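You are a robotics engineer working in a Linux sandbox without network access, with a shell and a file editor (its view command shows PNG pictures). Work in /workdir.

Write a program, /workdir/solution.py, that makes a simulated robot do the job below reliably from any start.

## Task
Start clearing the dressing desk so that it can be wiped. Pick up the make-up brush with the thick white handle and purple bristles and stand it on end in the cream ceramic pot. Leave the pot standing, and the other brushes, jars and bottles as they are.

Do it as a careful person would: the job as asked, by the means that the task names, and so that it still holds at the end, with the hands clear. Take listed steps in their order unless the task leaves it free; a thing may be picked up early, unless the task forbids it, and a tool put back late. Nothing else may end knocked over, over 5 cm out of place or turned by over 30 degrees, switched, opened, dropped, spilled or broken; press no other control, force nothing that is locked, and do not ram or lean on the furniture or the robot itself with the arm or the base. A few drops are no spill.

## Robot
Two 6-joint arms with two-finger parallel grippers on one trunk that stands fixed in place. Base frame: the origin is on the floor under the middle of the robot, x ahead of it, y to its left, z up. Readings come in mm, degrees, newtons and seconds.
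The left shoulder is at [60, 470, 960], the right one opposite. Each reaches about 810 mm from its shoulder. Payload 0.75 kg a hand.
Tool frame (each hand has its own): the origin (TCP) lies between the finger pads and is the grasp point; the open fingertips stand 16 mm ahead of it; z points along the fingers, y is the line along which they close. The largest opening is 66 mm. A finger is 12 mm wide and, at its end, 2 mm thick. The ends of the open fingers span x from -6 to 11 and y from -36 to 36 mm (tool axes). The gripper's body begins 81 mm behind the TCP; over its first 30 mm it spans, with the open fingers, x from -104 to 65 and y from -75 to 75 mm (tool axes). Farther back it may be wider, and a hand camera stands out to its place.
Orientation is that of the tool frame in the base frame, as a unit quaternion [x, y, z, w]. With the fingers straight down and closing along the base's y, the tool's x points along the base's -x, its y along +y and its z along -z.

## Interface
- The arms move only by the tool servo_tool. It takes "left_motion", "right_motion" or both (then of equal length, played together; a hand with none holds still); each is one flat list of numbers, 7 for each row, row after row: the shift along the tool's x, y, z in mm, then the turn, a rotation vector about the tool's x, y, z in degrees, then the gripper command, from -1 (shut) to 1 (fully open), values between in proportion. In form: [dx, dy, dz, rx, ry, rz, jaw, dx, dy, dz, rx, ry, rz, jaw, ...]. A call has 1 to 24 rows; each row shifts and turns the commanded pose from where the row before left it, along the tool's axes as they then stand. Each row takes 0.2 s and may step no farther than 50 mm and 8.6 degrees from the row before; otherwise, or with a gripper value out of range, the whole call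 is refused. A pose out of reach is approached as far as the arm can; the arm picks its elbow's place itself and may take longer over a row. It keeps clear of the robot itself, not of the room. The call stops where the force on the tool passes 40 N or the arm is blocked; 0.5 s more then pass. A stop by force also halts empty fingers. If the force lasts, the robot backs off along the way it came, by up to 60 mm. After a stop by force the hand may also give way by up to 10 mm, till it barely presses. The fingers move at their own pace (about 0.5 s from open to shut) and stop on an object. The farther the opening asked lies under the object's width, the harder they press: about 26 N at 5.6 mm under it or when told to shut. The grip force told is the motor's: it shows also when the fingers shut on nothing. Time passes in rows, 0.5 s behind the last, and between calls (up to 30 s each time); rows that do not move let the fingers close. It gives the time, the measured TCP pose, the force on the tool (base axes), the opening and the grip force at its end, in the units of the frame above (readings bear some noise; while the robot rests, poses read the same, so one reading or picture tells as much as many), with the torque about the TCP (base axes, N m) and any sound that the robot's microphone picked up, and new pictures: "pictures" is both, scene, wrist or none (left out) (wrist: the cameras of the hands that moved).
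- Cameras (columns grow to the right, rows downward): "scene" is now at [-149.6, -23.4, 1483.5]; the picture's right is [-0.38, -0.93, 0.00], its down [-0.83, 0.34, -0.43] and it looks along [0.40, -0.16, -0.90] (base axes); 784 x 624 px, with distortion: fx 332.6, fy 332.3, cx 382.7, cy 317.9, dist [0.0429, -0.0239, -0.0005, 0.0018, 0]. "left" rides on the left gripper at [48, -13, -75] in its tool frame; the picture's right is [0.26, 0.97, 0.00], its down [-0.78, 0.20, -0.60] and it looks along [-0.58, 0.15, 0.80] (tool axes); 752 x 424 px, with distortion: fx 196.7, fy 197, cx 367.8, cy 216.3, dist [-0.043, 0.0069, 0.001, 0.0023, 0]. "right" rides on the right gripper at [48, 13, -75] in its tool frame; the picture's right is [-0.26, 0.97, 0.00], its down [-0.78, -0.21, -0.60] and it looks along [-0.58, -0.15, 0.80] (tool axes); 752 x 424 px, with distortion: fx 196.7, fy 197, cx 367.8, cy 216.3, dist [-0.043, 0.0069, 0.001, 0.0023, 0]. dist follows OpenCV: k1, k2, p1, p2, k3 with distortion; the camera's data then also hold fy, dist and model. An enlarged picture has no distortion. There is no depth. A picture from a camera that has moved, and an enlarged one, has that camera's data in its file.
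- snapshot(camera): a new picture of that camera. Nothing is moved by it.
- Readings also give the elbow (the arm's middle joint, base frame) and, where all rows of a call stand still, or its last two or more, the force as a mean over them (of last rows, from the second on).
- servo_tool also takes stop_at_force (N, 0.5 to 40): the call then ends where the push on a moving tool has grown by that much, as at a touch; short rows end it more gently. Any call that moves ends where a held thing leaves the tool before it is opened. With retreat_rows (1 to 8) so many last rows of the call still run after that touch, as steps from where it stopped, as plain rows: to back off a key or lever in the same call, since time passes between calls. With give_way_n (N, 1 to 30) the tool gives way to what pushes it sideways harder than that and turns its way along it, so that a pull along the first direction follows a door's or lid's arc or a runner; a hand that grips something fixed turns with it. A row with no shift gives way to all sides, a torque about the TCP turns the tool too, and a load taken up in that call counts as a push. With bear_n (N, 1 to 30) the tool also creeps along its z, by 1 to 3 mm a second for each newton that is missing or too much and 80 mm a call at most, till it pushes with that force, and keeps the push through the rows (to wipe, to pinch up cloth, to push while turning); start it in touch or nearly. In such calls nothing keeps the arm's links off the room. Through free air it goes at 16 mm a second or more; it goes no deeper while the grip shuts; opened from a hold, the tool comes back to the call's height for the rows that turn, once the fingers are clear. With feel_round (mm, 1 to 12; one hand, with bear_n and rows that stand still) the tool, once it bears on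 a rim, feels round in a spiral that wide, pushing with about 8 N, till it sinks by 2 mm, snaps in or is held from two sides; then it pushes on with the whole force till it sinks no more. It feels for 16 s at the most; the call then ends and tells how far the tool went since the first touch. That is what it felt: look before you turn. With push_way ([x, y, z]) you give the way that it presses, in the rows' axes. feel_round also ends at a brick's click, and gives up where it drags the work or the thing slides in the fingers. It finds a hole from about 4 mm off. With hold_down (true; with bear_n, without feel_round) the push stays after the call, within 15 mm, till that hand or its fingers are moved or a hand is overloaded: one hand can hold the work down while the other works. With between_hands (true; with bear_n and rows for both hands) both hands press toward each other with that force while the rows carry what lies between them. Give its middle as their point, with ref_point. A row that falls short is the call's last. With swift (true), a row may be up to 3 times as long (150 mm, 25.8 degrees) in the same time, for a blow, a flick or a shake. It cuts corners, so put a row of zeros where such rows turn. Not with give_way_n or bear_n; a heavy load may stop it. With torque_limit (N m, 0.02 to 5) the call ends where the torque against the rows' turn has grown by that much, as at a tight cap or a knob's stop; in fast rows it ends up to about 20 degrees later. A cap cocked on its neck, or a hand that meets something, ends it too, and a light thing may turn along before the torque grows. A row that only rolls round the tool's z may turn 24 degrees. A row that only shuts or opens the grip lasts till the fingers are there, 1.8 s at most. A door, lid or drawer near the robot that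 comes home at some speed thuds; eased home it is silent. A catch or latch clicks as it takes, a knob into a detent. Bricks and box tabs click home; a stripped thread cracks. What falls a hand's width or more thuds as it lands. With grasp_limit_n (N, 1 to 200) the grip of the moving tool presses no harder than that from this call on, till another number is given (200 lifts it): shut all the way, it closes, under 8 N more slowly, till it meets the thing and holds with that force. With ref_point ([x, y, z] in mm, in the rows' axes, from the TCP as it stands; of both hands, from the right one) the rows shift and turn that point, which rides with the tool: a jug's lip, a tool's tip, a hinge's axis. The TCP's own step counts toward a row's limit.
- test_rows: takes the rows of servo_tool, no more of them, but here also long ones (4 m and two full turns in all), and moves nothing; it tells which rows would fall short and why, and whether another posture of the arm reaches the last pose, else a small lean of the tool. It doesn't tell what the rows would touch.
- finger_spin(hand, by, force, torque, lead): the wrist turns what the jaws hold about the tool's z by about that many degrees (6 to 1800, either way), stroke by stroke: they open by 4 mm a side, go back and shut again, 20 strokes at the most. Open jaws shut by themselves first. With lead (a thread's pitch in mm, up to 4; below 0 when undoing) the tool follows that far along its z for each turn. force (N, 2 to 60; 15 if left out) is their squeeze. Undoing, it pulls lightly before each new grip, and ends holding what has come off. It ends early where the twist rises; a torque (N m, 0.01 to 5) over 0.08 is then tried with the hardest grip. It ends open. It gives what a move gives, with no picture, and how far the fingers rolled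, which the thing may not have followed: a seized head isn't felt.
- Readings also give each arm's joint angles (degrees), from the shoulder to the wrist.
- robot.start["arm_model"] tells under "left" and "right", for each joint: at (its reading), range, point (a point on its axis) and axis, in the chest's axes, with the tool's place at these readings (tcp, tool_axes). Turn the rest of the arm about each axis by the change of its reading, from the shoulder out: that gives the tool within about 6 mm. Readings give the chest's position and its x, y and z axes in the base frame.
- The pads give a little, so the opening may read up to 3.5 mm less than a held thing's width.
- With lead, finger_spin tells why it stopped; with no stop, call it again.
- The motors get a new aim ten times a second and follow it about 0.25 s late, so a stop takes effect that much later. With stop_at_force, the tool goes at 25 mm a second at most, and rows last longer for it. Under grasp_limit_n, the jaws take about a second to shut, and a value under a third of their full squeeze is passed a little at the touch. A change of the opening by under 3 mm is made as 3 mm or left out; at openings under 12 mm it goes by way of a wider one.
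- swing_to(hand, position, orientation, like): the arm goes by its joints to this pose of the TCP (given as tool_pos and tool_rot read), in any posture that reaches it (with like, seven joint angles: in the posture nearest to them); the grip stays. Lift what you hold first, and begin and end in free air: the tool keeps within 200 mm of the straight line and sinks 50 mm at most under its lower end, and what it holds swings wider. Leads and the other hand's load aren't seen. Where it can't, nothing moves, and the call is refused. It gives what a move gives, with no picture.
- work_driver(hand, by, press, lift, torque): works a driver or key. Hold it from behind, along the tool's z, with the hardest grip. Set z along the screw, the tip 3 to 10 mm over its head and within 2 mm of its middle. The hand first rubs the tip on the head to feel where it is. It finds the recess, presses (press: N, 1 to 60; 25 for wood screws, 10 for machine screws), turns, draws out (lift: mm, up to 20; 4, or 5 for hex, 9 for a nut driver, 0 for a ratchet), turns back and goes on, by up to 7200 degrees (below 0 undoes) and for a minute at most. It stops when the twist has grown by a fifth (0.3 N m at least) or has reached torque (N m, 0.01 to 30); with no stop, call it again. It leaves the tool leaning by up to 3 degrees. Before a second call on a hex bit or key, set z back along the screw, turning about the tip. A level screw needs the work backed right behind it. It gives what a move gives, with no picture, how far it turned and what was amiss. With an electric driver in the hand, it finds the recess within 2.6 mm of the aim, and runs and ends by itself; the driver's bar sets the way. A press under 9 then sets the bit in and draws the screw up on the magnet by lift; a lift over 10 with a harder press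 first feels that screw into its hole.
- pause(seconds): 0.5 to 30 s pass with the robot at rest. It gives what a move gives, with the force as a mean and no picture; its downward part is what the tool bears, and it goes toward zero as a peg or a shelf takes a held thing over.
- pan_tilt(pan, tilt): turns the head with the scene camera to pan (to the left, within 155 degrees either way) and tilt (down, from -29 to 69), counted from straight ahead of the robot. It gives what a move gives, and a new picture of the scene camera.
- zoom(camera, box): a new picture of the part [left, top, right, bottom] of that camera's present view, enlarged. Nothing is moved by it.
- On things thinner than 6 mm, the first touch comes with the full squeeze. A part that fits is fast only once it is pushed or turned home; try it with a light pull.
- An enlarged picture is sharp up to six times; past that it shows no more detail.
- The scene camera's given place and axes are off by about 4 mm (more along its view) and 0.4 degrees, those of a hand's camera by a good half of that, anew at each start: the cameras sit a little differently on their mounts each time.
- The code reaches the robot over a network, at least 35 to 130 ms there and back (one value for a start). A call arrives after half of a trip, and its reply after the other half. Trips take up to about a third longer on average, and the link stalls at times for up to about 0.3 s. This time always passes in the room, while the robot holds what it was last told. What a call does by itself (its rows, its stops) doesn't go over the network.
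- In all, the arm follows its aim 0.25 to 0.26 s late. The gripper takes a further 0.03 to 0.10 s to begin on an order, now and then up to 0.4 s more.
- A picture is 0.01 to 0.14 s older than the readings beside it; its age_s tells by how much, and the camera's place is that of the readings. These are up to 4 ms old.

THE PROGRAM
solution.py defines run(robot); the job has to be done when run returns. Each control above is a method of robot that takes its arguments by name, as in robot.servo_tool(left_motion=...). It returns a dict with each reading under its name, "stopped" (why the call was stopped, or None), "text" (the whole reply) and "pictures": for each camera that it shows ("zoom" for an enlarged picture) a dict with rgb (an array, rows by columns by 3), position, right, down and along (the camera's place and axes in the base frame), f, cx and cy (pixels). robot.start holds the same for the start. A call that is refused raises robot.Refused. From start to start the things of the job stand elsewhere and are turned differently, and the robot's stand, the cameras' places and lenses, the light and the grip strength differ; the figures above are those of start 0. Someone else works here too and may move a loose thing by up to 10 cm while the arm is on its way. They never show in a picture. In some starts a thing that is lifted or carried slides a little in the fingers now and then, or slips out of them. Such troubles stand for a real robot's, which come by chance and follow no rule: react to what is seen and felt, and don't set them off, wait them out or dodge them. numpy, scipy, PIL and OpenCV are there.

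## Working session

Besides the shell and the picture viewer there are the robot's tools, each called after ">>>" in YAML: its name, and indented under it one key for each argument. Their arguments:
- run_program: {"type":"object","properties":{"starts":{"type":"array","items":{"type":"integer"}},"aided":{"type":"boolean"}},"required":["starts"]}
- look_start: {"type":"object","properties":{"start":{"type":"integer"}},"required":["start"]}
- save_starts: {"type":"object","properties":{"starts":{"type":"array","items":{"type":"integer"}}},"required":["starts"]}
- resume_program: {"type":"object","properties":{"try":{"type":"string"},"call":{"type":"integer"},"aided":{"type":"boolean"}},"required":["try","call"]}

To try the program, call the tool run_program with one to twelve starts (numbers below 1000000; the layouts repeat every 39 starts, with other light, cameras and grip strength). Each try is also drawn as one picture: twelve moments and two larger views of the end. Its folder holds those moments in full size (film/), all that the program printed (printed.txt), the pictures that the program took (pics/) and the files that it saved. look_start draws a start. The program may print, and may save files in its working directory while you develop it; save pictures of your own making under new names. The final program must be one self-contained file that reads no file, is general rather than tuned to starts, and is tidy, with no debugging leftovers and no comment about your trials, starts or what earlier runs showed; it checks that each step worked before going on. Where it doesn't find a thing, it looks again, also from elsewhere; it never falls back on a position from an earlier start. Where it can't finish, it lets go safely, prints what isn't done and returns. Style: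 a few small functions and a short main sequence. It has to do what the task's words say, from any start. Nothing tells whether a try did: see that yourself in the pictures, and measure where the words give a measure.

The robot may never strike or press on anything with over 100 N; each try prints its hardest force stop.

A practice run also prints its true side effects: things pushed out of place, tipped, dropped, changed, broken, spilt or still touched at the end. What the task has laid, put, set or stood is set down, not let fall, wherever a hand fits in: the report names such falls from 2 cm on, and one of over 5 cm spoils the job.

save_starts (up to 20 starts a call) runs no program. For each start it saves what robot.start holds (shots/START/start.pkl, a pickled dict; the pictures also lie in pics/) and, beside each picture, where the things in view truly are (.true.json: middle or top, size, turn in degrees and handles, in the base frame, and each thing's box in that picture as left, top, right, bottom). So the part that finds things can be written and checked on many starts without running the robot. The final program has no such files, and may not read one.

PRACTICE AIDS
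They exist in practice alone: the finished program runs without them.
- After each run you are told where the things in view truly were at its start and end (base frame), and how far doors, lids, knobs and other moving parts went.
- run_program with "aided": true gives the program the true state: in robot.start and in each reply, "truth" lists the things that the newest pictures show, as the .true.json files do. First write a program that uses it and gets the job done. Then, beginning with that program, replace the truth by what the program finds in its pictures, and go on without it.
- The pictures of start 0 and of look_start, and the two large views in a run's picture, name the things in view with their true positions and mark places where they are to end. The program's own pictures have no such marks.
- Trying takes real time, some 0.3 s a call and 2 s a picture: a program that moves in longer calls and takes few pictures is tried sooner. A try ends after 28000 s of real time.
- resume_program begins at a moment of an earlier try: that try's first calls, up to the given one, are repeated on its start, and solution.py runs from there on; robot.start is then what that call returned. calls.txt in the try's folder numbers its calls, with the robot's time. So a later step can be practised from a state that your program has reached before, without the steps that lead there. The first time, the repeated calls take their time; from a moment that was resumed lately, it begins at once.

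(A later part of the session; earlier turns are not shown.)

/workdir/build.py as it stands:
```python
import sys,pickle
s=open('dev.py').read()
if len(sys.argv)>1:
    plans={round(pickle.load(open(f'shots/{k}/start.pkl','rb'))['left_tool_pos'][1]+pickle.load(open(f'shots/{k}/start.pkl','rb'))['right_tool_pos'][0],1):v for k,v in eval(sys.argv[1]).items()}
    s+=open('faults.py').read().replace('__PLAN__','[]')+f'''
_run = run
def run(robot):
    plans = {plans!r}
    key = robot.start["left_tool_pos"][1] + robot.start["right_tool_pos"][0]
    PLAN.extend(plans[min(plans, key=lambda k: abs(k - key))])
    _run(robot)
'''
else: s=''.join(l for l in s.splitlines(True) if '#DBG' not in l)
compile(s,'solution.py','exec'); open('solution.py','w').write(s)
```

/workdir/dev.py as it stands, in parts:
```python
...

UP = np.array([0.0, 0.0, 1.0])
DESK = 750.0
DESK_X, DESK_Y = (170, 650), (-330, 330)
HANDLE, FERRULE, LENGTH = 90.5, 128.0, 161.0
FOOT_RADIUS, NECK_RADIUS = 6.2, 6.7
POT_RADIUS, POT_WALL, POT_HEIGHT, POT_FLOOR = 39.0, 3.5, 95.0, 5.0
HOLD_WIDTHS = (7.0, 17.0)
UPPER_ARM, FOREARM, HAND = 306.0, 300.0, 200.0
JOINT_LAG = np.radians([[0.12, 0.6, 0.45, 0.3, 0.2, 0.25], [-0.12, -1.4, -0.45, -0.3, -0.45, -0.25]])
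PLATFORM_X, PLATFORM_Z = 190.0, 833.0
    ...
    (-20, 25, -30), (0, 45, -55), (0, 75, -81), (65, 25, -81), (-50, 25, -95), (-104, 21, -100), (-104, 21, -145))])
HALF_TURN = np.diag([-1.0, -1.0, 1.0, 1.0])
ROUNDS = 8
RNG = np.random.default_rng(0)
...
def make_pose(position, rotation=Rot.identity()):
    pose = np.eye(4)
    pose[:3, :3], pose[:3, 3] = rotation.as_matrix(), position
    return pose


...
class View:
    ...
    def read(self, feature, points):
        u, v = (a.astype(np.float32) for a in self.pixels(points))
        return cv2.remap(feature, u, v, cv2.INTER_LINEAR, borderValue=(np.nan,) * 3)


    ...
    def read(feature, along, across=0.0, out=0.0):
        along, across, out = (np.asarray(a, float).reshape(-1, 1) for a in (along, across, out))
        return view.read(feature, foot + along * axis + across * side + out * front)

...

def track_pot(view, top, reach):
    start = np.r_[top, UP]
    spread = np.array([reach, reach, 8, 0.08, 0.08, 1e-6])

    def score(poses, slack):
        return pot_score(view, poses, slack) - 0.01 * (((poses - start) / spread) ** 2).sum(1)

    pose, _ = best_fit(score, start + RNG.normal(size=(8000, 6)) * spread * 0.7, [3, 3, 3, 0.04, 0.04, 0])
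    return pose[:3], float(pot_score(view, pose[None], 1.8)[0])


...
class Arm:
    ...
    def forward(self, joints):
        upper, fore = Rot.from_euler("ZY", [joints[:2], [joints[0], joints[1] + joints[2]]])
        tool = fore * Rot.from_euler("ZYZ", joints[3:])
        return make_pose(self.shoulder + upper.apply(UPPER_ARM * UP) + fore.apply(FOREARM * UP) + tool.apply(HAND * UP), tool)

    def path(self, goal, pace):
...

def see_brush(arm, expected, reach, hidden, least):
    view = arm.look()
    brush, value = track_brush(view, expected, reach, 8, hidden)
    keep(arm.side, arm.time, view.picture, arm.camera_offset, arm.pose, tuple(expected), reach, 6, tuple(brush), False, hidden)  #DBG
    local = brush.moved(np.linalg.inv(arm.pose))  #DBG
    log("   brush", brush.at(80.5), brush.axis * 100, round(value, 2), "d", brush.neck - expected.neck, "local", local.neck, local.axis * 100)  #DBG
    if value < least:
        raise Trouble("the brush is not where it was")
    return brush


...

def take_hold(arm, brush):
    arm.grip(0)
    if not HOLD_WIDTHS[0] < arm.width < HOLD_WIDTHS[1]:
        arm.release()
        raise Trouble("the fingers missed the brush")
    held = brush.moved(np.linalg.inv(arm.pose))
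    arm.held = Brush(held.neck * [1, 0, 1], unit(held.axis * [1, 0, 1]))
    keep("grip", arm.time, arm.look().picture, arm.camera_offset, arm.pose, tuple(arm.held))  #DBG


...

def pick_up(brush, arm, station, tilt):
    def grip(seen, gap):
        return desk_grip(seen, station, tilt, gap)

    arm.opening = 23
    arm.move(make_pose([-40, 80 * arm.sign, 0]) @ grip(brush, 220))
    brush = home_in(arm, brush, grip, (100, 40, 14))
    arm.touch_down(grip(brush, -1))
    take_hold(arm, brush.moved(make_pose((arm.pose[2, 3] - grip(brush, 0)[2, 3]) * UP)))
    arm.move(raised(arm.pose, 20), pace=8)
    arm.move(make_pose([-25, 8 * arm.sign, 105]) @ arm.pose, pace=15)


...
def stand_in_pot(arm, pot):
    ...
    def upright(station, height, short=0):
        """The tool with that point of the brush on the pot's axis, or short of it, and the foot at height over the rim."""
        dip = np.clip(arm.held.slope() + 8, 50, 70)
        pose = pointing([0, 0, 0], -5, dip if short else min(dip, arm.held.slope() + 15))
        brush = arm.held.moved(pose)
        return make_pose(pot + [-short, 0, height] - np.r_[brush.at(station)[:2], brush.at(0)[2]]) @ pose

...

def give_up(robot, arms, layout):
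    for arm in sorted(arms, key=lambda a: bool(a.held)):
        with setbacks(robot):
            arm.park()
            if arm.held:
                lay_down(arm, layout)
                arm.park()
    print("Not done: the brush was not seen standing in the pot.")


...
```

```bash
cd /workdir && python3 - <<'E'
s=open('dev.py').read()
def rep(a,b):
    global s
    assert s.count(a)==1,(a,s.count(a))
    s=s.replace(a,b)
rep('''        return make_pose(self.shoulder + upper.apply(UPPER_ARM * UP) + fore.apply(FOREARM * UP) + tool.apply(HAND * UP), tool)
''','''        wrist = self.shoulder + upper.apply(UPPER_ARM * UP) + fore.apply(FOREARM * UP)
        return make_pose(wrist + tool.apply(HAND * UP), tool)
''')
rep('''"""The tool with that point of the brush on the pot's axis, or short of it, and the foot at height over the rim."""''',
    '''"""The tool with that point of the brush on the pot's axis, or short of it, the foot height over the rim."""''')
rep('''UP = np.array([0.0, 0.0, 1.0])
DESK = 750.0
DESK_X, DESK_Y = (170, 650), (-330, 330)
HANDLE, FERRULE, LENGTH = 90.5, 128.0, 161.0
FOOT_RADIUS, NECK_RADIUS = 6.2, 6.7
POT_RADIUS, POT_WALL, POT_HEIGHT, POT_FLOOR = 39.0, 3.5, 95.0, 5.0
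HOLD_WIDTHS = (7.0, 17.0)
UPPER_ARM, FOREARM, HAND = 306.0, 300.0, 200.0
''','''# The desk's height and the part of it that is searched.
DESK = 750.0
DESK_X, DESK_Y = (170, 650), (-330, 330)

# The brush (where its parts end, counted from the foot) and the pot.
HANDLE, FERRULE, LENGTH = 90.5, 128.0, 161.0
FOOT_RADIUS, NECK_RADIUS = 6.2, 6.7
POT_RADIUS, POT_WALL, POT_HEIGHT, POT_FLOOR = 39.0, 3.5, 95.0, 5.0
HOLD_WIDTHS = (7.0, 17.0)

# The robot: link lengths, the joints' lag in either direction, its platform's edge and the hand's bulk.
UPPER_ARM, FOREARM, HAND = 306.0, 300.0, 200.0
''')
rep('''HALF_TURN = np.diag([-1.0, -1.0, 1.0, 1.0])
''','''
UP = np.array([0.0, 0.0, 1.0])
HALF_TURN = np.diag([-1.0, -1.0, 1.0, 1.0])
''')
rep('''def track_pot(view, top, reach):
''','''def track_pot(view, top, reach):
    """Fit the pot's rim within about reach mm of where it is expected."""
''')
rep('''def see_brush(arm, expected, reach, hidden, least):
''','''def see_brush(arm, expected, reach, hidden, least):
    """The brush as the hand camera shows it now; it has to score at least least."""
''')
s=s.replace('it has to score at least least."""','a fit that scores under least is a setback."""')
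rep('''def take_hold(arm, brush):
''','''def take_hold(arm, brush):
    """Shut the fingers, check by their opening that they have the brush, and note how it sits in them."""
''')
rep('''def pick_up(brush, arm, station, tilt):
''','''def pick_up(brush, arm, station, tilt):
    """Grip the lying brush and lift it clear of the desk."""
''')
rep('''def give_up(robot, arms, layout):
''','''def give_up(robot, arms, layout):
    """Leave the brush on the desk and the hands clear, and say that the job is not done."""
''')
open('dev.py','w').write(s)
E
python3 build.py && awk 'length>120{print FILENAME":"FNR": "length}' solution.py; sed -n 1,40p solution.py
python3 - <<'E'
import ast,re
s=open('/workdir/solution.py').read()
t=ast.parse(s)
names=set()
for n in ast.walk(t):
    if isinstance(n,(ast.FunctionDef,ast.ClassDef)): names.add(n.name)
    if isinstance(n,ast.Name) and isinstance(n.ctx,ast.Store): names.add(n.id)
    if isinstance(n,ast.Attribute) and isinstance(n.ctx,ast.Store): names.add(n.attr)
    if isinstance(n,ast.arg): names.add(n.arg)
for n in sorted(names):
    if len(re.findall(r'\b'+n+r'\b',s))<2: print('unused?',n)
E
```

```text
"""Stand the white-handled make-up brush in the cream pot, bristles up.

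One hand lifts the brush by its handle, the other takes it over by the ferrule and sets it in the pot.
Lengths are in mm, angles in degrees; poses are 4 x 4 matrices in the base frame.
"""
from collections import namedtuple
from contextlib import contextmanager

import cv2
import numpy as np
from scipy.spatial.transform import Rotation as Rot

# The desk's height and the part of it that is searched.
DESK = 750.0
DESK_X, DESK_Y = (170, 650), (-330, 330)

# The brush (where its parts end, counted from the foot) and the pot.
HANDLE, FERRULE, LENGTH = 90.5, 128.0, 161.0
FOOT_RADIUS, NECK_RADIUS = 6.2, 6.7
POT_RADIUS, POT_WALL, POT_HEIGHT, POT_FLOOR = 39.0, 3.5, 95.0, 5.0
HOLD_WIDTHS = (7.0, 17.0)

# The robot: link lengths, the joints' lag in either direction, its platform's edge and the hand's bulk.
UPPER_ARM, FOREARM, HAND = 306.0, 300.0, 200.0
JOINT_LAG = np.radians([[0.12, 0.6, 0.45, 0.3, 0.2, 0.25], [-0.12, -1.4, -0.45, -0.3, -0.45, -0.25]])
PLATFORM_X, PLATFORM_Z = 190.0, 833.0
HAND_OUTLINE = np.array([[x, side * y, z] for side in (1, -1) for x, y, z in (
    (-20, 25, -30), (0, 45, -55), (0, 75, -81), (65, 25, -81), (-50, 25, -95), (-104, 21, -100), (-104, 21, -145))])

UP = np.array([0.0, 0.0, 1.0])
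HALF_TURN = np.diag([-1.0, -1.0, 1.0, 1.0])
ROUNDS = 8
RNG = np.random.default_rng(0)


class Trouble(Exception):
    """A step did not work out."""


@contextmanager
unused? run
```

>>> run_program:
  starts: [20011]
  aided: false

```text
start 20011: the program ran to its end; ended at 73 s after 58 calls; force stops 0; side effects: none; picture: runs/023_start20011/film.png
truly, at the start (base frame, mm): blush brush middle [531.0, 22.0, 757.0], turned 160.0 degrees; brush pot middle [338.0, -126.0, 798.0], turned 66.0 degrees; toner cap middle [568.0, -117.0, 903.0], turned -90.0 degrees; eyeliner pen middle [391.0, 149.0, 754.0], turned -34.0 degrees; eyeliner pen cap middle [357.0, 169.0, 754.0], turned -30.0 degrees; lotion pump middle [583.0, -38.0, 907.0], slid to -0.0 (shut 0.0, open 9.0); face powder jar lid middle [526.0, 84.0, 791.0], turned -100.0 degrees; tissue pack middle [606.0, -362.0, 1144.0], turned -89.0 degrees; lip brush middle [445.0, 33.0, 753.0], turned 153.0 degrees; powder brush middle [468.0, 200.0, 757.0], turned 120.0 degrees; face powder jar middle [526.0, 84.0, 769.0], turned -100.0 degrees; cleansing balm jar lid middle [548.0, 157.0, 790.0], turned -90.0 degrees; toner bottle middle [568.0, -117.0, 827.0], turned -90.0 degrees; face cream jar lid middle [546.0, 230.0, 793.0], turned -70.0 degrees; cleansing balm jar middle [548.0, 157.0, 767.0], turned -90.0 degrees; lotion pump bottle middle [581.0, -38.0, 822.0], turned -90.0 degrees
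truly, at the end (base frame, mm): blush brush middle [352.0, -122.0, 825.0], turned 93.0 degrees; brush pot middle [338.0, -126.0, 798.0], turned 66.0 degrees; eyeliner pen cap middle [357.0, 169.0, 754.0], turned -30.0 degrees; lip liner middle [421.0, 290.0, 754.0], turned -173.0 degrees; lip balm middle [449.0, 335.0, 757.0], turned -174.0 degrees; eyeliner pen middle [391.0, 149.0, 754.0], turned -34.0 degrees; lip liner cap middle [454.0, 295.0, 754.0], turned -172.0 degrees; tissue pack middle [606.0, -362.0, 1144.0], turned -89.0 degrees; eyeliner brush middle [454.0, 383.0, 753.0], turned -37.0 degrees; lip balm cap middle [473.0, 340.0, 757.0], turned -169.0 degrees; eyebrow brush middle [499.0, 319.0, 756.0], turned -85.0 degrees; foundation cap middle [542.0, 283.0, 804.0], turned -84.0 degrees; powder brush middle [468.0, 200.0, 757.0], turned 120.0 degrees; toner cap middle [568.0, -117.0, 903.0], turned -90.0 degrees; face cream jar lid middle [546.0, 230.0, 793.0], turned -70.0 degrees; eyeshadow brush middle [492.0, 385.0, 755.0], turned 157.0 degrees
truly, parts that move: lotion pump slides from 0 (shut) to 9 (open) mm: -0 at the start, -0 to -0 on the way, -0 at the end
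The brush stands in the pot.
```

View /workdir/runs/023_start20011/film.png

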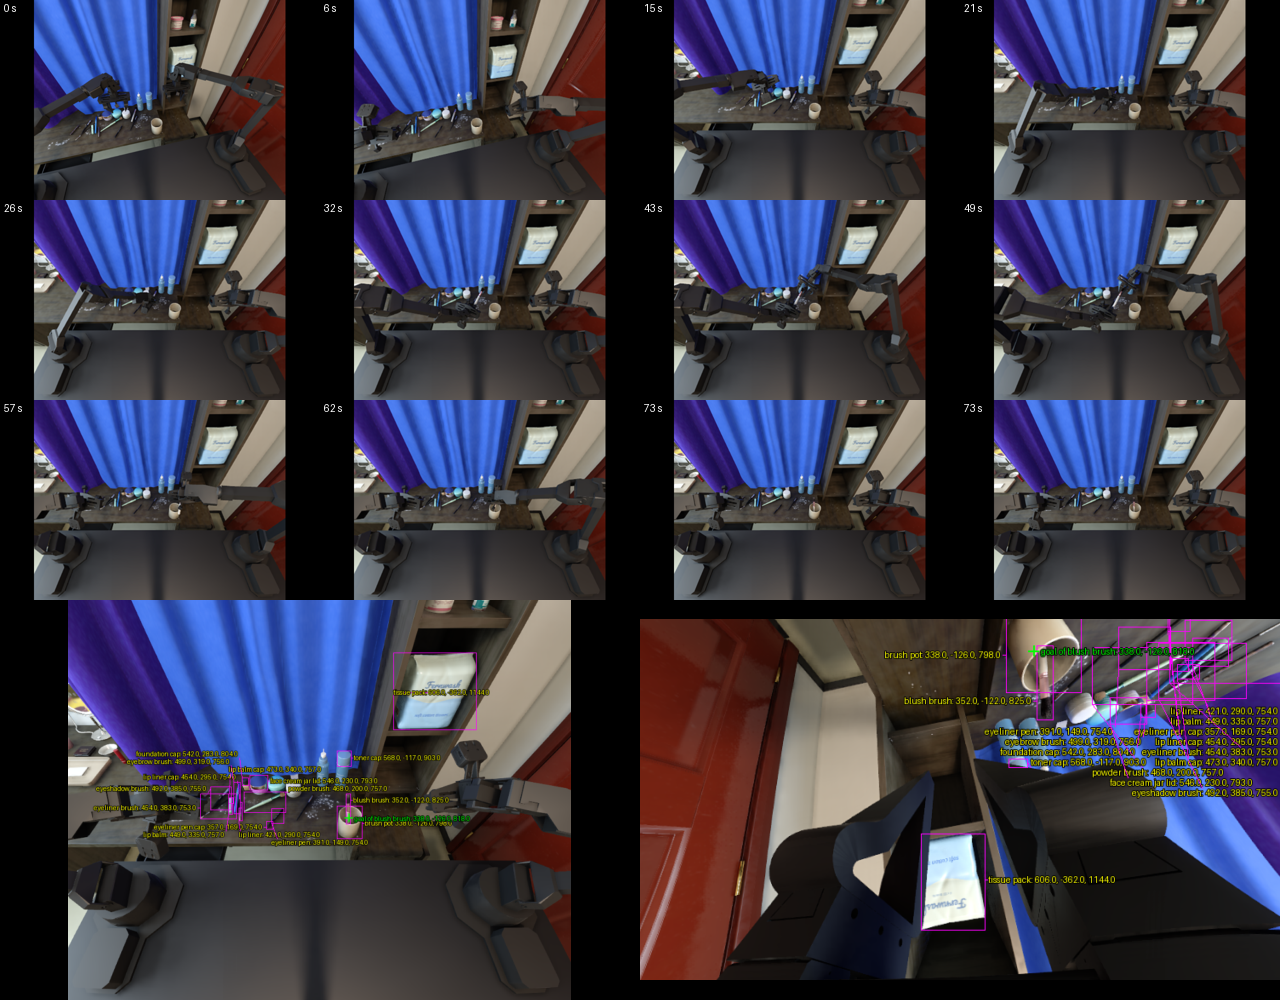

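>>> run_program:
  starts: [31002,42017,53029,64048,75063,86071,97094,108113,219127,330149,441161,552178]
  aided: false

```text
start 31002: the program ran to its end; ended at 94 s after 68 calls; force stops 0; side effects: none; picture: runs/024_start31002/film.png
truly, at the start (base frame, mm): blush brush middle [481.0, 21.0, 757.0], turned 160.0 degrees; brush pot middle [397.0, -120.0, 798.0], turned -89.0 degrees; lotion pump middle [533.0, -39.0, 907.0], slid to -0.0 (shut 0.0, open 9.0); face powder jar lid middle [476.0, 84.0, 791.0], turned -100.0 degrees; eyeliner pen middle [341.0, 149.0, 754.0], turned -34.0 degrees; lip brush middle [395.0, 33.0, 753.0], turned 153.0 degrees; toner cap middle [518.0, -117.0, 903.0], turned -90.0 degrees; eyeliner pen cap middle [307.0, 169.0, 754.0], turned -30.0 degrees; face powder jar middle [476.0, 84.0, 769.0], turned -100.0 degrees; cleansing balm jar lid middle [498.0, 156.0, 790.0], turned -90.0 degrees; powder brush middle [418.0, 200.0, 757.0], turned 120.0 degrees; lotion pump bottle middle [531.0, -38.0, 822.0], turned -90.0 degrees; cleansing balm jar middle [498.0, 156.0, 767.0], turned -90.0 degrees; face cream jar lid middle [496.0, 230.0, 793.0], turned -70.0 degrees; tissue pack middle [556.0, -362.0, 1144.0], turned -89.0 degrees; toner bottle middle [518.0, -117.0, 827.0], turned -90.0 degrees
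truly, at the end (base frame, mm): blush brush middle [381.0, -119.0, 825.0], turned -83.0 degrees; brush pot middle [397.0, -120.0, 798.0], turned -89.0 degrees; lip liner middle [371.0, 290.0, 754.0], turned -173.0 degrees; eyeliner pen cap middle [307.0, 169.0, 754.0], turned -30.0 degrees; lip balm middle [399.0, 335.0, 757.0], turned -174.0 degrees; lip liner cap middle [404.0, 295.0, 754.0], turned -172.0 degrees; tissue pack middle [556.0, -362.0, 1144.0], turned -89.0 degrees; eyeliner pen middle [341.0, 149.0, 754.0], turned -34.0 degrees; foundation cap middle [492.0, 283.0, 804.0], turned -84.0 degrees; lip balm cap middle [423.0, 339.0, 757.0], turned -169.0 degrees; eyeliner brush middle [404.0, 383.0, 753.0], turned -37.0 degrees; eyebrow brush middle [449.0, 319.0, 756.0], turned -85.0 degrees; toner cap middle [518.0, -117.0, 903.0], turned -90.0 degrees; face cream jar lid middle [496.0, 230.0, 793.0], turned -70.0 degrees; powder brush middle [418.0, 200.0, 757.0], turned 120.0 degrees; foundation bottle middle [492.0, 283.0, 777.0], turned -84.0 degrees
truly, parts that move: lotion pump slides from 0 (shut) to 9 (open) mm: -0 at the start, -0 to -0 on the way, -0 at the end
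The brush stands in the pot.

start 42017: the program ran to its end; ended at 70 s after 57 calls; force stops 0; side effects: none; picture: runs/024_start42017/film.png
truly, at the start (base frame, mm): blush brush middle [481.0, -78.0, 757.0], turned 160.0 degrees; brush pot middle [299.0, -224.0, 798.0], turned 170.0 degrees; toner cap middle [518.0, -217.0, 903.0], turned -90.0 degrees; face powder jar lid middle [476.0, -16.0, 791.0], turned -100.0 degrees; lotion pump middle [533.0, -138.0, 907.0], slid to -0.0 (shut 0.0, open 9.0); tissue pack middle [556.0, -462.0, 1144.0], turned -89.0 degrees; eyeliner pen middle [341.0, 49.0, 754.0], turned -34.0 degrees; cleansing balm jar lid middle [498.0, 57.0, 790.0], turned -90.0 degrees; eyeliner pen cap middle [307.0, 69.0, 754.0], turned -30.0 degrees; powder brush middle [418.0, 100.0, 757.0], turned 120.0 degrees; face powder jar middle [476.0, -16.0, 769.0], turned -100.0 degrees; face cream jar lid middle [496.0, 130.0, 793.0], turned -70.0 degrees; lip brush middle [395.0, -67.0, 753.0], turned 153.0 degrees; cleansing balm jar middle [498.0, 57.0, 767.0], turned -90.0 degrees; foundation cap middle [492.0, 183.0, 804.0], turned -84.0 degrees; toner bottle middle [518.0, -217.0, 827.0], turned -90.0 degrees
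truly, at the end (base frame, mm): blush brush middle [313.0, -219.0, 825.0], turned 108.0 degrees; brush pot middle [299.0, -224.0, 798.0], turned 170.0 degrees; toner cap middle [518.0, -217.0, 903.0], turned -90.0 degrees; eyeliner brush middle [404.0, 283.0, 753.0], turned -37.0 degrees; lip balm middle [399.0, 235.0, 757.0], turned -174.0 degrees; lip liner middle [371.0, 190.0, 754.0], turned -173.0 degrees; eyebrow pencil cap middle [405.0, 377.0, 755.0], turned 54.0 degrees; lip balm cap middle [423.0, 240.0, 757.0], turned -169.0 degrees; lip liner cap middle [404.0, 195.0, 754.0], turned -172.0 degrees; eyebrow pencil middle [432.0, 362.0, 755.0], turned 58.0 degrees; lotion pump middle [533.0, -138.0, 907.0], slid to -0.0 (shut 0.0, open 9.0); eyeshadow brush middle [442.0, 285.0, 755.0], turned 157.0 degrees; eyebrow brush middle [449.0, 219.0, 756.0], turned -85.0 degrees; tissue pack middle [556.0, -462.0, 1144.0], turned -89.0 degrees; foundation cap middle [492.0, 183.0, 804.0], turned -84.0 degrees; toner bottle middle [518.0, -217.0, 827.0], turned -90.0 degrees
truly, parts that move: lotion pump slides from 0 (shut) to 9 (open) mm: -0 at the start, -0 to -0 on the way, -0 at the end
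The brush stands in the pot.

start 53029: the program ran to its end; ended at 72 s after 59 calls; force stops 0; side effects: none; picture: runs/024_start53029/film.png
truly, at the start (base frame, mm): blush brush middle [481.0, -78.0, 757.0], turned 160.0 degrees; brush pot middle [369.0, -201.0, 798.0], turned 99.0 degrees; toner cap middle [518.0, -217.0, 903.0], turned -90.0 degrees; tissue pack middle [556.0, -462.0, 1144.0], turned -89.0 degrees; eyeliner pen cap middle [307.0, 69.0, 754.0], turned -30.0 degrees; eyeliner pen middle [341.0, 49.0, 754.0], turned -34.0 degrees; lotion pump middle [533.0, -138.0, 907.0], slid to -0.0 (shut 0.0, open 9.0); face powder jar lid middle [476.0, -16.0, 791.0], turned -100.0 degrees; powder brush middle [418.0, 100.0, 757.0], turned 120.0 degrees; cleansing balm jar lid middle [498.0, 57.0, 790.0], turned -90.0 degrees; lip brush middle [395.0, -67.0, 753.0], turned 153.0 degrees; lip liner middle [371.0, 190.0, 754.0], turned -173.0 degrees; face cream jar lid middle [496.0, 130.0, 793.0], turned -70.0 degrees; face powder jar middle [476.0, -16.0, 769.0], turned -100.0 degrees; toner bottle middle [518.0, -217.0, 827.0], turned -90.0 degrees; foundation cap middle [492.0, 183.0, 804.0], turned -84.0 degrees
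truly, at the end (base frame, mm): blush brush middle [383.0, -199.0, 825.0], turned 144.0 degrees; brush pot middle [369.0, -201.0, 798.0], turned 99.0 degrees; toner cap middle [518.0, -217.0, 903.0], turned -90.0 degrees; lip liner middle [371.0, 190.0, 754.0], turned -173.0 degrees; lip balm middle [399.0, 235.0, 757.0], turned -174.0 degrees; eyeliner brush middle [404.0, 283.0, 753.0], turned -37.0 degrees; eyebrow pencil cap middle [405.0, 377.0, 755.0], turned 54.0 degrees; lip balm cap middle [423.0, 240.0, 757.0], turned -169.0 degrees; lip liner cap middle [404.0, 195.0, 754.0], turned -172.0 degrees; lotion pump middle [533.0, -138.0, 907.0], slid to -0.0 (shut 0.0, open 9.0); eyebrow pencil middle [432.0, 362.0, 755.0], turned 58.0 degrees; eyebrow brush middle [449.0, 219.0, 756.0], turned -85.0 degrees; eyeshadow brush middle [442.0, 285.0, 755.0], turned 157.0 degrees; tissue pack middle [556.0, -462.0, 1144.0], turned -89.0 degrees; toner bottle middle [518.0, -217.0, 827.0], turned -90.0 degrees; foundation cap middle [492.0, 183.0, 804.0], turned -84.0 degrees
truly, parts that move: lotion pump slides from 0 (shut) to 9 (open) mm: -0 at the start, -0 to -0 on the way, -0 at the end
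The brush stands in the pot.

start 64048: the program ran to its end; ended at 74 s after 61 calls; force stops 0; side effects: none; picture: runs/024_start64048/film.png
truly, at the start (base frame, mm): blush brush middle [481.0, -28.0, 757.0], turned 160.0 degrees; brush pot middle [337.0, -141.0, 798.0], turned 19.0 degrees; toner cap middle [518.0, -167.0, 903.0], turned -90.0 degrees; lotion pump middle [533.0, -88.0, 907.0], slid to -0.0 (shut 0.0, open 9.0); toner bottle middle [518.0, -167.0, 827.0], turned -90.0 degrees; face powder jar lid middle [476.0, 34.0, 791.0], turned -100.0 degrees; eyeliner pen middle [341.0, 99.0, 754.0], turned -34.0 degrees; eyeliner pen cap middle [307.0, 119.0, 754.0], turned -30.0 degrees; cleansing balm jar lid middle [498.0, 107.0, 790.0], turned -90.0 degrees; powder brush middle [418.0, 150.0, 757.0], turned 120.0 degrees; tissue pack middle [556.0, -412.0, 1144.0], turned -89.0 degrees; face cream jar lid middle [496.0, 180.0, 793.0], turned -70.0 degrees; face powder jar middle [476.0, 34.0, 769.0], turned -100.0 degrees; lip brush middle [395.0, -17.0, 753.0], turned 153.0 degrees; lotion pump bottle middle [531.0, -88.0, 822.0], turned -90.0 degrees; cleansing balm jar middle [498.0, 107.0, 767.0], turned -90.0 degrees
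truly, at the end (base frame, mm): blush brush middle [351.0, -143.0, 825.0], turned 161.0 degrees; brush pot middle [337.0, -141.0, 798.0], turned 19.0 degrees; lip liner middle [371.0, 240.0, 754.0], turned -173.0 degrees; lip balm middle [399.0, 285.0, 757.0], turned -174.0 degrees; toner cap middle [518.0, -167.0, 903.0], turned -90.0 degrees; eyeliner brush middle [404.0, 333.0, 753.0], turned -37.0 degrees; lip liner cap middle [404.0, 245.0, 754.0], turned -172.0 degrees; lip balm cap middle [423.0, 290.0, 757.0], turned -169.0 degrees; tissue pack middle [556.0, -412.0, 1144.0], turned -89.0 degrees; eyeliner pen cap middle [307.0, 119.0, 754.0], turned -30.0 degrees; eyebrow brush middle [449.0, 269.0, 756.0], turned -85.0 degrees; foundation cap middle [492.0, 233.0, 804.0], turned -84.0 degrees; eyebrow pencil cap middle [405.0, 427.0, 755.0], turned 54.0 degrees; eyeshadow brush middle [442.0, 335.0, 755.0], turned 157.0 degrees; eyeliner pen middle [341.0, 99.0, 754.0], turned -34.0 degrees; eyebrow pencil middle [432.0, 412.0, 755.0], turned 58.0 degrees
truly, parts that move: lotion pump slides from 0 (shut) to 9 (open) mm: -0 at the start, -0 to -0 on the way, -0 at the end
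The brush stands in the pot.

start 75063: the program ran to its end; ended at 76 s after 56 calls; force stops 0; side effects: none; picture: runs/024_start75063/film.png
truly, at the start (base frame, mm): blush brush middle [481.0, -28.0, 757.0], turned 160.0 degrees; brush pot middle [411.0, -166.0, 798.0], turned -126.0 degrees; toner cap middle [518.0, -167.0, 903.0], turned -90.0 degrees; lotion pump middle [533.0, -88.0, 907.0], slid to -0.0 (shut 0.0, open 9.0); tissue pack middle [556.0, -412.0, 1144.0], turned -89.0 degrees; toner bottle middle [518.0, -167.0, 827.0], turned -90.0 degrees; eyeliner pen cap middle [307.0, 119.0, 754.0], turned -30.0 degrees; eyeliner pen middle [341.0, 99.0, 754.0], turned -34.0 degrees; lotion pump bottle middle [531.0, -88.0, 822.0], turned -90.0 degrees; face powder jar lid middle [476.0, 34.0, 791.0], turned -100.0 degrees; powder brush middle [418.0, 150.0, 757.0], turned 120.0 degrees; lip brush middle [395.0, -17.0, 753.0], turned 153.0 degrees; cleansing balm jar lid middle [498.0, 107.0, 790.0], turned -90.0 degrees; lip liner middle [371.0, 240.0, 754.0], turned -173.0 degrees; face powder jar middle [476.0, 34.0, 769.0], turned -100.0 degrees; face cream jar lid middle [496.0, 180.0, 793.0], turned -70.0 degrees
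truly, at the end (base frame, mm): blush brush middle [426.0, -160.0, 825.0], turned 65.0 degrees; brush pot middle [411.0, -166.0, 798.0], turned -126.0 degrees; lip liner middle [371.0, 240.0, 754.0], turned -173.0 degrees; lip balm middle [399.0, 285.0, 757.0], turned -174.0 degrees; eyeliner brush middle [404.0, 333.0, 753.0], turned -37.0 degrees; toner cap middle [518.0, -167.0, 903.0], turned -90.0 degrees; lip liner cap middle [404.0, 245.0, 754.0], turned -172.0 degrees; lip balm cap middle [423.0, 290.0, 757.0], turned -169.0 degrees; tissue pack middle [556.0, -412.0, 1144.0], turned -89.0 degrees; eyeliner pen cap middle [307.0, 119.0, 754.0], turned -30.0 degrees; eyebrow brush middle [449.0, 269.0, 756.0], turned -85.0 degrees; foundation cap middle [492.0, 233.0, 804.0], turned -84.0 degrees; eyebrow pencil cap middle [405.0, 427.0, 755.0], turned 54.0 degrees; eyeshadow brush middle [442.0, 335.0, 755.0], turned 157.0 degrees; eyebrow pencil middle [432.0, 412.0, 755.0], turned 58.0 degrees; eyeliner pen middle [341.0, 99.0, 754.0], turned -34.0 degrees
truly, parts that move: lotion pump slides from 0 (shut) to 9 (open) mm: -0 at the start, -0 to -0 on the way, -0 at the end
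The brush stands in the pot.

start 86071: the program ran to its end; ended at 73 s after 59 calls; force stops 0; side effects: none; picture: runs/024_start86071/film.png
truly, at the start (base frame, mm): blush brush middle [531.0, -29.0, 757.0], turned 160.0 degrees; brush pot middle [353.0, -155.0, 798.0], turned -72.0 degrees; eyeliner pen cap middle [357.0, 119.0, 754.0], turned -30.0 degrees; eyeliner pen middle [391.0, 99.0, 754.0], turned -34.0 degrees; toner cap middle [568.0, -167.0, 903.0], turned -90.0 degrees; face powder jar lid middle [526.0, 34.0, 791.0], turned -100.0 degrees; lip brush middle [445.0, -17.0, 753.0], turned 153.0 degrees; powder brush middle [468.0, 149.0, 757.0], turned 120.0 degrees; lotion pump middle [583.0, -89.0, 907.0], slid to -0.0 (shut 0.0, open 9.0); lip liner middle [421.0, 240.0, 754.0], turned -173.0 degrees; tissue pack middle [606.0, -412.0, 1144.0], turned -89.0 degrees; cleansing balm jar lid middle [548.0, 106.0, 790.0], turned -90.0 degrees; face powder jar middle [526.0, 34.0, 769.0], turned -100.0 degrees; face cream jar lid middle [546.0, 180.0, 793.0], turned -70.0 degrees; lip liner cap middle [454.0, 245.0, 754.0], turned -172.0 degrees; foundation cap middle [542.0, 233.0, 804.0], turned -84.0 degrees
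truly, at the end (base frame, mm): blush brush middle [367.0, -160.0, 825.0], turned 170.0 degrees; brush pot middle [353.0, -155.0, 798.0], turned -72.0 degrees; lip liner middle [421.0, 240.0, 754.0], turned -173.0 degrees; lip balm middle [449.0, 285.0, 757.0], turned -174.0 degrees; eyeliner brush middle [454.0, 333.0, 753.0], turned -37.0 degrees; eyeliner pen cap middle [357.0, 119.0, 754.0], turned -30.0 degrees; lip liner cap middle [454.0, 245.0, 754.0], turned -172.0 degrees; lip balm cap middle [473.0, 289.0, 757.0], turned -169.0 degrees; toner cap middle [568.0, -167.0, 903.0], turned -90.0 degrees; eyebrow pencil cap middle [455.0, 427.0, 755.0], turned 54.0 degrees; eyebrow brush middle [499.0, 269.0, 756.0], turned -85.0 degrees; foundation cap middle [542.0, 233.0, 804.0], turned -84.0 degrees; tissue pack middle [606.0, -412.0, 1144.0], turned -89.0 degrees; eyeshadow brush middle [492.0, 335.0, 755.0], turned 157.0 degrees; eyeliner pen middle [391.0, 99.0, 754.0], turned -34.0 degrees; eyebrow pencil middle [482.0, 412.0, 755.0], turned 58.0 degrees
truly, parts that move: lotion pump slides from 0 (shut) to 9 (open) mm: -0 at the start, -0 to -0 on the way, -0 at the end; pencil drawer slides from 0 (shut) to 190 (open) mm: 68 at the start, 68 to 68 on the way, 68 at the end
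The brush stands in the pot.

start 97094: the program ran to its end; ended at 75 s after 57 calls; force stops 0; side effects: none; picture: runs/024_start97094/film.png
truly, at the start (base frame, mm): blush brush middle [481.0, -29.0, 757.0], turned 160.0 degrees; brush pot middle [269.0, -143.0, 798.0], turned 87.0 degrees; toner cap middle [518.0, -167.0, 903.0], turned -90.0 degrees; eyeliner pen cap middle [307.0, 119.0, 754.0], turned -30.0 degrees; eyeliner pen middle [341.0, 99.0, 754.0], turned -34.0 degrees; lotion pump middle [533.0, -89.0, 907.0], slid to -0.0 (shut 0.0, open 9.0); face powder jar lid middle [476.0, 34.0, 791.0], turned -100.0 degrees; lip brush middle [395.0, -17.0, 753.0], turned 153.0 degrees; tissue pack middle [556.0, -412.0, 1144.0], turned -89.0 degrees; powder brush middle [418.0, 150.0, 757.0], turned 120.0 degrees; cleansing balm jar lid middle [498.0, 106.0, 790.0], turned -90.0 degrees; face powder jar middle [476.0, 34.0, 769.0], turned -100.0 degrees; face cream jar lid middle [496.0, 180.0, 793.0], turned -70.0 degrees; lip liner middle [371.0, 240.0, 754.0], turned -173.0 degrees; cleansing balm jar middle [498.0, 106.0, 767.0], turned -90.0 degrees; toner bottle middle [518.0, -167.0, 827.0], turned -90.0 degrees
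truly, at the end (base frame, mm): blush brush middle [283.0, -144.0, 825.0], turned 126.0 degrees; brush pot middle [269.0, -143.0, 798.0], turned 87.0 degrees; lip liner middle [371.0, 240.0, 754.0], turned -173.0 degrees; lip balm middle [399.0, 285.0, 757.0], turned -174.0 degrees; eyeliner brush middle [404.0, 333.0, 753.0], turned -37.0 degrees; toner cap middle [518.0, -167.0, 903.0], turned -90.0 degrees; lip liner cap middle [404.0, 245.0, 754.0], turned -172.0 degrees; lip balm cap middle [423.0, 289.0, 757.0], turned -169.0 degrees; eyeliner pen cap middle [307.0, 119.0, 754.0], turned -30.0 degrees; tissue pack middle [556.0, -412.0, 1144.0], turned -89.0 degrees; eyebrow brush middle [449.0, 269.0, 756.0], turned -85.0 degrees; foundation cap middle [492.0, 233.0, 804.0], turned -84.0 degrees; eyebrow pencil cap middle [405.0, 427.0, 755.0], turned 54.0 degrees; eyeshadow brush middle [442.0, 335.0, 755.0], turned 157.0 degrees; eyeliner pen middle [341.0, 99.0, 754.0], turned -34.0 degrees; eyebrow pencil middle [432.0, 412.0, 755.0], turned 58.0 degrees
truly, parts that move: lotion pump slides from 0 (shut) to 9 (open) mm: -0 at the start, -0 to -0 on the way, -0 at the end
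The brush stands in the pot.

start 108113: the program ran to its end; ended at 80 s after 61 calls; force stops 0; side effects: none; picture: runs/024_start108113/film.png
truly, at the start (base frame, mm): blush brush middle [531.0, -29.0, 757.0], turned 160.0 degrees; brush pot middle [316.0, -162.0, 798.0], turned 95.0 degrees; toner cap middle [568.0, -167.0, 903.0], turned -90.0 degrees; eyeliner pen cap middle [357.0, 119.0, 754.0], turned -30.0 degrees; eyeliner pen middle [391.0, 99.0, 754.0], turned -34.0 degrees; lotion pump middle [583.0, -89.0, 907.0], slid to -0.0 (shut 0.0, open 9.0); face powder jar lid middle [526.0, 34.0, 791.0], turned -100.0 degrees; lip brush middle [445.0, -17.0, 753.0], turned 153.0 degrees; powder brush middle [468.0, 149.0, 757.0], turned 120.0 degrees; lip liner middle [421.0, 240.0, 754.0], turned -173.0 degrees; toner bottle middle [568.0, -167.0, 827.0], turned -90.0 degrees; cleansing balm jar lid middle [548.0, 106.0, 790.0], turned -90.0 degrees; tissue pack middle [606.0, -412.0, 1144.0], turned -89.0 degrees; face powder jar middle [526.0, 34.0, 769.0], turned -100.0 degrees; face cream jar lid middle [546.0, 180.0, 793.0], turned -70.0 degrees; lip liner cap middle [454.0, 245.0, 754.0], turned -172.0 degrees
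truly, at the end (base frame, mm): blush brush middle [330.0, -165.0, 825.0], turned 113.0 degrees; brush pot middle [316.0, -162.0, 798.0], turned 95.0 degrees; lip liner middle [421.0, 240.0, 754.0], turned -173.0 degrees; lip balm middle [449.0, 285.0, 757.0], turned -174.0 degrees; eyeliner brush middle [454.0, 333.0, 753.0], turned -37.0 degrees; eyeliner pen cap middle [357.0, 119.0, 754.0], turned -30.0 degrees; lip liner cap middle [454.0, 245.0, 754.0], turned -172.0 degrees; lip balm cap middle [473.0, 289.0, 757.0], turned -169.0 degrees; toner cap middle [568.0, -167.0, 903.0], turned -90.0 degrees; eyebrow pencil cap middle [455.0, 427.0, 755.0], turned 54.0 degrees; eyebrow brush middle [499.0, 269.0, 756.0], turned -85.0 degrees; eyeliner pen middle [391.0, 99.0, 754.0], turned -34.0 degrees; foundation cap middle [542.0, 233.0, 804.0], turned -84.0 degrees; eyeshadow brush middle [492.0, 335.0, 755.0], turned 157.0 degrees; eyebrow pencil middle [482.0, 412.0, 755.0], turned 58.0 degrees; tissue pack middle [606.0, -412.0, 1144.0], turned -89.0 degrees
truly, parts that move: lotion pump slides from 0 (shut) to 9 (open) mm: -0 at the start, -0 to -0 on the way, -0 at the end; pencil drawer slides from 0 (shut) to 190 (open) mm: 68 at the start, 68 to 68 on the way, 68 at the end
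The brush stands in the pot.

start 219127: the program ran to its end; ended at 75 s after 56 calls; force stops 0; side effects: none; picture: runs/024_start219127/film.png
truly, at the start (base frame, mm): blush brush middle [431.0, -28.0, 757.0], turned 160.0 degrees; brush pot middle [241.0, -127.0, 798.0], turned 120.0 degrees; lotion pump middle [483.0, -88.0, 907.0], slid to -0.0 (shut 0.0, open 9.0); face powder jar lid middle [426.0, 34.0, 791.0], turned -100.0 degrees; toner cap middle [468.0, -167.0, 903.0], turned -90.0 degrees; cleansing balm jar lid middle [448.0, 107.0, 790.0], turned -90.0 degrees; face powder jar middle [426.0, 34.0, 769.0], turned -100.0 degrees; lotion pump bottle middle [481.0, -88.0, 822.0], turned -90.0 degrees; lip brush middle [345.0, -17.0, 753.0], turned 153.0 degrees; eyeliner pen middle [291.0, 99.0, 754.0], turned -34.0 degrees; powder brush middle [368.0, 150.0, 757.0], turned 120.0 degrees; cleansing balm jar middle [448.0, 107.0, 767.0], turned -90.0 degrees; face cream jar lid middle [446.0, 180.0, 793.0], turned -70.0 degrees; tissue pack middle [506.0, -412.0, 1144.0], turned -89.0 degrees; eyeliner pen cap middle [257.0, 119.0, 754.0], turned -30.0 degrees; foundation cap middle [442.0, 233.0, 804.0], turned -84.0 degrees
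truly, at the end (base frame, mm): blush brush middle [255.0, -129.0, 825.0], turned 162.0 degrees; brush pot middle [241.0, -127.0, 798.0], turned 120.0 degrees; toner cap middle [468.0, -167.0, 903.0], turned -90.0 degrees; tissue pack middle [506.0, -412.0, 1144.0], turned -89.0 degrees; lip liner middle [321.0, 240.0, 754.0], turned -173.0 degrees; lip balm middle [349.0, 285.0, 757.0], turned -174.0 degrees; eyeliner brush middle [354.0, 333.0, 753.0], turned -37.0 degrees; lip liner cap middle [354.0, 245.0, 754.0], turned -172.0 degrees; foundation cap middle [442.0, 233.0, 804.0], turned -84.0 degrees; lip balm cap middle [373.0, 290.0, 757.0], turned -169.0 degrees; eyebrow brush middle [399.0, 269.0, 756.0], turned -85.0 degrees; eyeliner pen cap middle [257.0, 119.0, 754.0], turned -30.0 degrees; eyeshadow brush middle [392.0, 335.0, 755.0], turned 157.0 degrees; lotion pump middle [483.0, -88.0, 907.0], slid to -0.0 (shut 0.0, open 9.0); toner bottle middle [468.0, -167.0, 827.0], turned -90.0 degrees; eyebrow pencil cap middle [355.0, 427.0, 755.0], turned 54.0 degrees
truly, parts that move: lotion pump slides from 0 (shut) to 9 (open) mm: -0 at the start, -0 to -0 on the way, -0 at the end
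The brush stands in the pot.

start 330149: the program ran to its end; ended at 70 s after 58 calls; force stops 0; side effects: none; picture: runs/024_start330149/film.png
truly, at the start (base frame, mm): blush brush middle [481.0, -79.0, 757.0], turned 160.0 degrees; brush pot middle [299.0, -224.0, 798.0], turned 170.0 degrees; toner cap middle [518.0, -217.0, 903.0], turned -90.0 degrees; eyeliner pen cap middle [307.0, 69.0, 754.0], turned -30.0 degrees; eyeliner pen middle [341.0, 49.0, 754.0], turned -34.0 degrees; face powder jar lid middle [476.0, -16.0, 791.0], turned -100.0 degrees; tissue pack middle [556.0, -462.0, 1144.0], turned -89.0 degrees; powder brush middle [418.0, 100.0, 757.0], turned 120.0 degrees; lip brush middle [395.0, -67.0, 753.0], turned 153.0 degrees; lotion pump middle [533.0, -139.0, 907.0], slid to -0.0 (shut 0.0, open 9.0); cleansing balm jar lid middle [498.0, 56.0, 790.0], turned -90.0 degrees; face powder jar middle [476.0, -16.0, 769.0], turned -100.0 degrees; face cream jar lid middle [496.0, 130.0, 793.0], turned -70.0 degrees; lip liner middle [371.0, 190.0, 754.0], turned -173.0 degrees; cleansing balm jar middle [498.0, 56.0, 767.0], turned -90.0 degrees; toner bottle middle [518.0, -217.0, 827.0], turned -90.0 degrees
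truly, at the end (base frame, mm): blush brush middle [313.0, -217.0, 825.0], turned 71.0 degrees; brush pot middle [299.0, -224.0, 798.0], turned 170.0 degrees; toner cap middle [518.0, -217.0, 903.0], turned -90.0 degrees; eyeliner brush middle [404.0, 283.0, 753.0], turned -37.0 degrees; lip balm middle [399.0, 235.0, 757.0], turned -174.0 degrees; lip liner middle [371.0, 190.0, 754.0], turned -173.0 degrees; eyebrow pencil cap middle [405.0, 377.0, 755.0], turned 54.0 degrees; lip balm cap middle [423.0, 239.0, 757.0], turned -169.0 degrees; lip liner cap middle [404.0, 195.0, 754.0], turned -172.0 degrees; lotion pump middle [533.0, -139.0, 907.0], slid to -0.0 (shut 0.0, open 9.0); eyebrow pencil middle [432.0, 362.0, 755.0], turned 58.0 degrees; eyeshadow brush middle [442.0, 285.0, 755.0], turned 157.0 degrees; eyebrow brush middle [449.0, 219.0, 756.0], turned -85.0 degrees; tissue pack middle [556.0, -462.0, 1144.0], turned -89.0 degrees; foundation cap middle [492.0, 183.0, 804.0], turned -84.0 degrees; toner bottle middle [518.0, -217.0, 827.0], turned -90.0 degrees
truly, parts that move: lotion pump slides from 0 (shut) to 9 (open) mm: -0 at the start, -0 to -0 on the way, -0 at the end
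The brush stands in the pot.

start 441161: the program ran to its end; ended at 76 s after 61 calls; force stops 0; side effects: none; picture: runs/024_start441161/film.png
truly, at the start (base frame, mm): blush brush middle [431.0, -79.0, 757.0], turned 160.0 degrees; brush pot middle [326.0, -229.0, 798.0], turned -40.0 degrees; tissue pack middle [506.0, -462.0, 1144.0], turned -89.0 degrees; lotion pump middle [483.0, -139.0, 907.0], slid to -0.0 (shut 0.0, open 9.0); face powder jar lid middle [426.0, -16.0, 791.0], turned -100.0 degrees; eyeliner pen middle [291.0, 49.0, 754.0], turned -34.0 degrees; night cream tub middle [500.0, -400.0, 1365.0], turned -90.0 degrees; lip brush middle [345.0, -67.0, 753.0], turned 153.0 degrees; eyeliner pen cap middle [257.0, 69.0, 754.0], turned -30.0 degrees; face powder jar middle [426.0, -16.0, 769.0], turned -100.0 degrees; cleansing balm jar lid middle [448.0, 56.0, 790.0], turned -90.0 degrees; toner cap middle [468.0, -217.0, 903.0], turned -90.0 degrees; powder brush middle [368.0, 100.0, 757.0], turned 120.0 degrees; tea tree oil bottle middle [500.0, -500.0, 1380.0], turned -90.0 degrees; lotion pump bottle middle [481.0, -138.0, 822.0], turned -90.0 degrees; cleansing balm jar middle [448.0, 56.0, 767.0], turned -90.0 degrees
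truly, at the end (base frame, mm): blush brush middle [340.0, -225.0, 825.0], turned 89.0 degrees; brush pot middle [326.0, -229.0, 798.0], turned -40.0 degrees; toner cap middle [468.0, -217.0, 903.0], turned -90.0 degrees; eyeliner brush middle [354.0, 283.0, 753.0], turned -37.0 degrees; lip balm middle [349.0, 235.0, 757.0], turned -174.0 degrees; lip liner middle [321.0, 190.0, 754.0], turned -173.0 degrees; eyebrow pencil cap middle [355.0, 377.0, 755.0], turned 54.0 degrees; lotion pump middle [483.0, -139.0, 907.0], slid to -0.0 (shut 0.0, open 9.0); lip balm cap middle [373.0, 239.0, 757.0], turned -169.0 degrees; tissue pack middle [506.0, -462.0, 1144.0], turned -89.0 degrees; lip liner cap middle [354.0, 195.0, 754.0], turned -172.0 degrees; toner bottle middle [468.0, -217.0, 827.0], turned -90.0 degrees; eyebrow pencil middle [382.0, 362.0, 755.0], turned 58.0 degrees; eyeshadow brush middle [392.0, 285.0, 755.0], turned 157.0 degrees; foundation cap middle [442.0, 183.0, 804.0], turned -84.0 degrees; eyebrow brush middle [399.0, 219.0, 756.0], turned -85.0 degrees
truly, parts that move: lotion pump slides from 0 (shut) to 9 (open) mm: -0 at the start, -0 to -0 on the way, -0 at the end
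The brush stands in the pot.

start 552178: the program ran to its end; ended at 77 s after 60 calls; force stops 0; side effects: none; picture: runs/024_start552178/film.png
truly, at the start (base frame, mm): blush brush middle [531.0, -28.0, 757.0], turned 160.0 degrees; brush pot middle [317.0, -54.0, 798.0], turned 75.0 degrees; eyeliner pen cap middle [357.0, 119.0, 754.0], turned -30.0 degrees; eyeliner pen middle [391.0, 99.0, 754.0], turned -34.0 degrees; powder brush middle [468.0, 150.0, 757.0], turned 120.0 degrees; face powder jar lid middle [526.0, 34.0, 791.0], turned -100.0 degrees; lip liner middle [421.0, 240.0, 754.0], turned -173.0 degrees; cleansing balm jar lid middle [548.0, 107.0, 790.0], turned -90.0 degrees; face cream jar lid middle [546.0, 180.0, 793.0], turned -70.0 degrees; foundation cap middle [542.0, 233.0, 804.0], turned -84.0 degrees; lip brush middle [445.0, -17.0, 753.0], turned 153.0 degrees; lip liner cap middle [454.0, 245.0, 754.0], turned -172.0 degrees; face powder jar middle [526.0, 34.0, 769.0], turned -100.0 degrees; cleansing balm jar middle [548.0, 107.0, 767.0], turned -90.0 degrees; lotion pump middle [583.0, -88.0, 907.0], slid to -0.0 (shut 0.0, open 9.0); face cream jar middle [546.0, 180.0, 770.0], turned -70.0 degrees
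truly, at the end (base frame, mm): blush brush middle [326.0, -57.0, 836.0], turned 146.0 degrees; brush pot middle [317.0, -54.0, 798.0], turned 76.0 degrees; lip liner middle [421.0, 240.0, 754.0], turned -173.0 degrees; lip balm middle [449.0, 285.0, 757.0], turned -174.0 degrees; eyeliner brush middle [454.0, 333.0, 753.0], turned -37.0 degrees; eyeliner pen cap middle [357.0, 119.0, 754.0], turned -30.0 degrees; lip liner cap middle [454.0, 245.0, 754.0], turned -172.0 degrees; lip balm cap middle [473.0, 290.0, 757.0], turned -169.0 degrees; toner cap middle [568.0, -167.0, 903.0], turned -90.0 degrees; eyebrow pencil cap middle [455.0, 427.0, 755.0], turned 54.0 degrees; tissue pack middle [606.0, -412.0, 1144.0], turned -89.0 degrees; eyebrow brush middle [499.0, 269.0, 756.0], turned -85.0 degrees; foundation cap middle [542.0, 233.0, 804.0], turned -84.0 degrees; eyeliner pen middle [391.0, 99.0, 754.0], turned -34.0 degrees; eyeshadow brush middle [492.0, 335.0, 755.0], turned 157.0 degrees; eyebrow pencil middle [482.0, 412.0, 755.0], turned 58.0 degrees
truly, parts that move: lotion pump slides from 0 (shut) to 9 (open) mm: -0 at the start, -0 to -0 on the way, -0 at the end; pencil drawer slides from 0 (shut) to 190 (open) mm: 68 at the start, 68 to 68 on the way, 68 at the end
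The brush stands in the pot.
```

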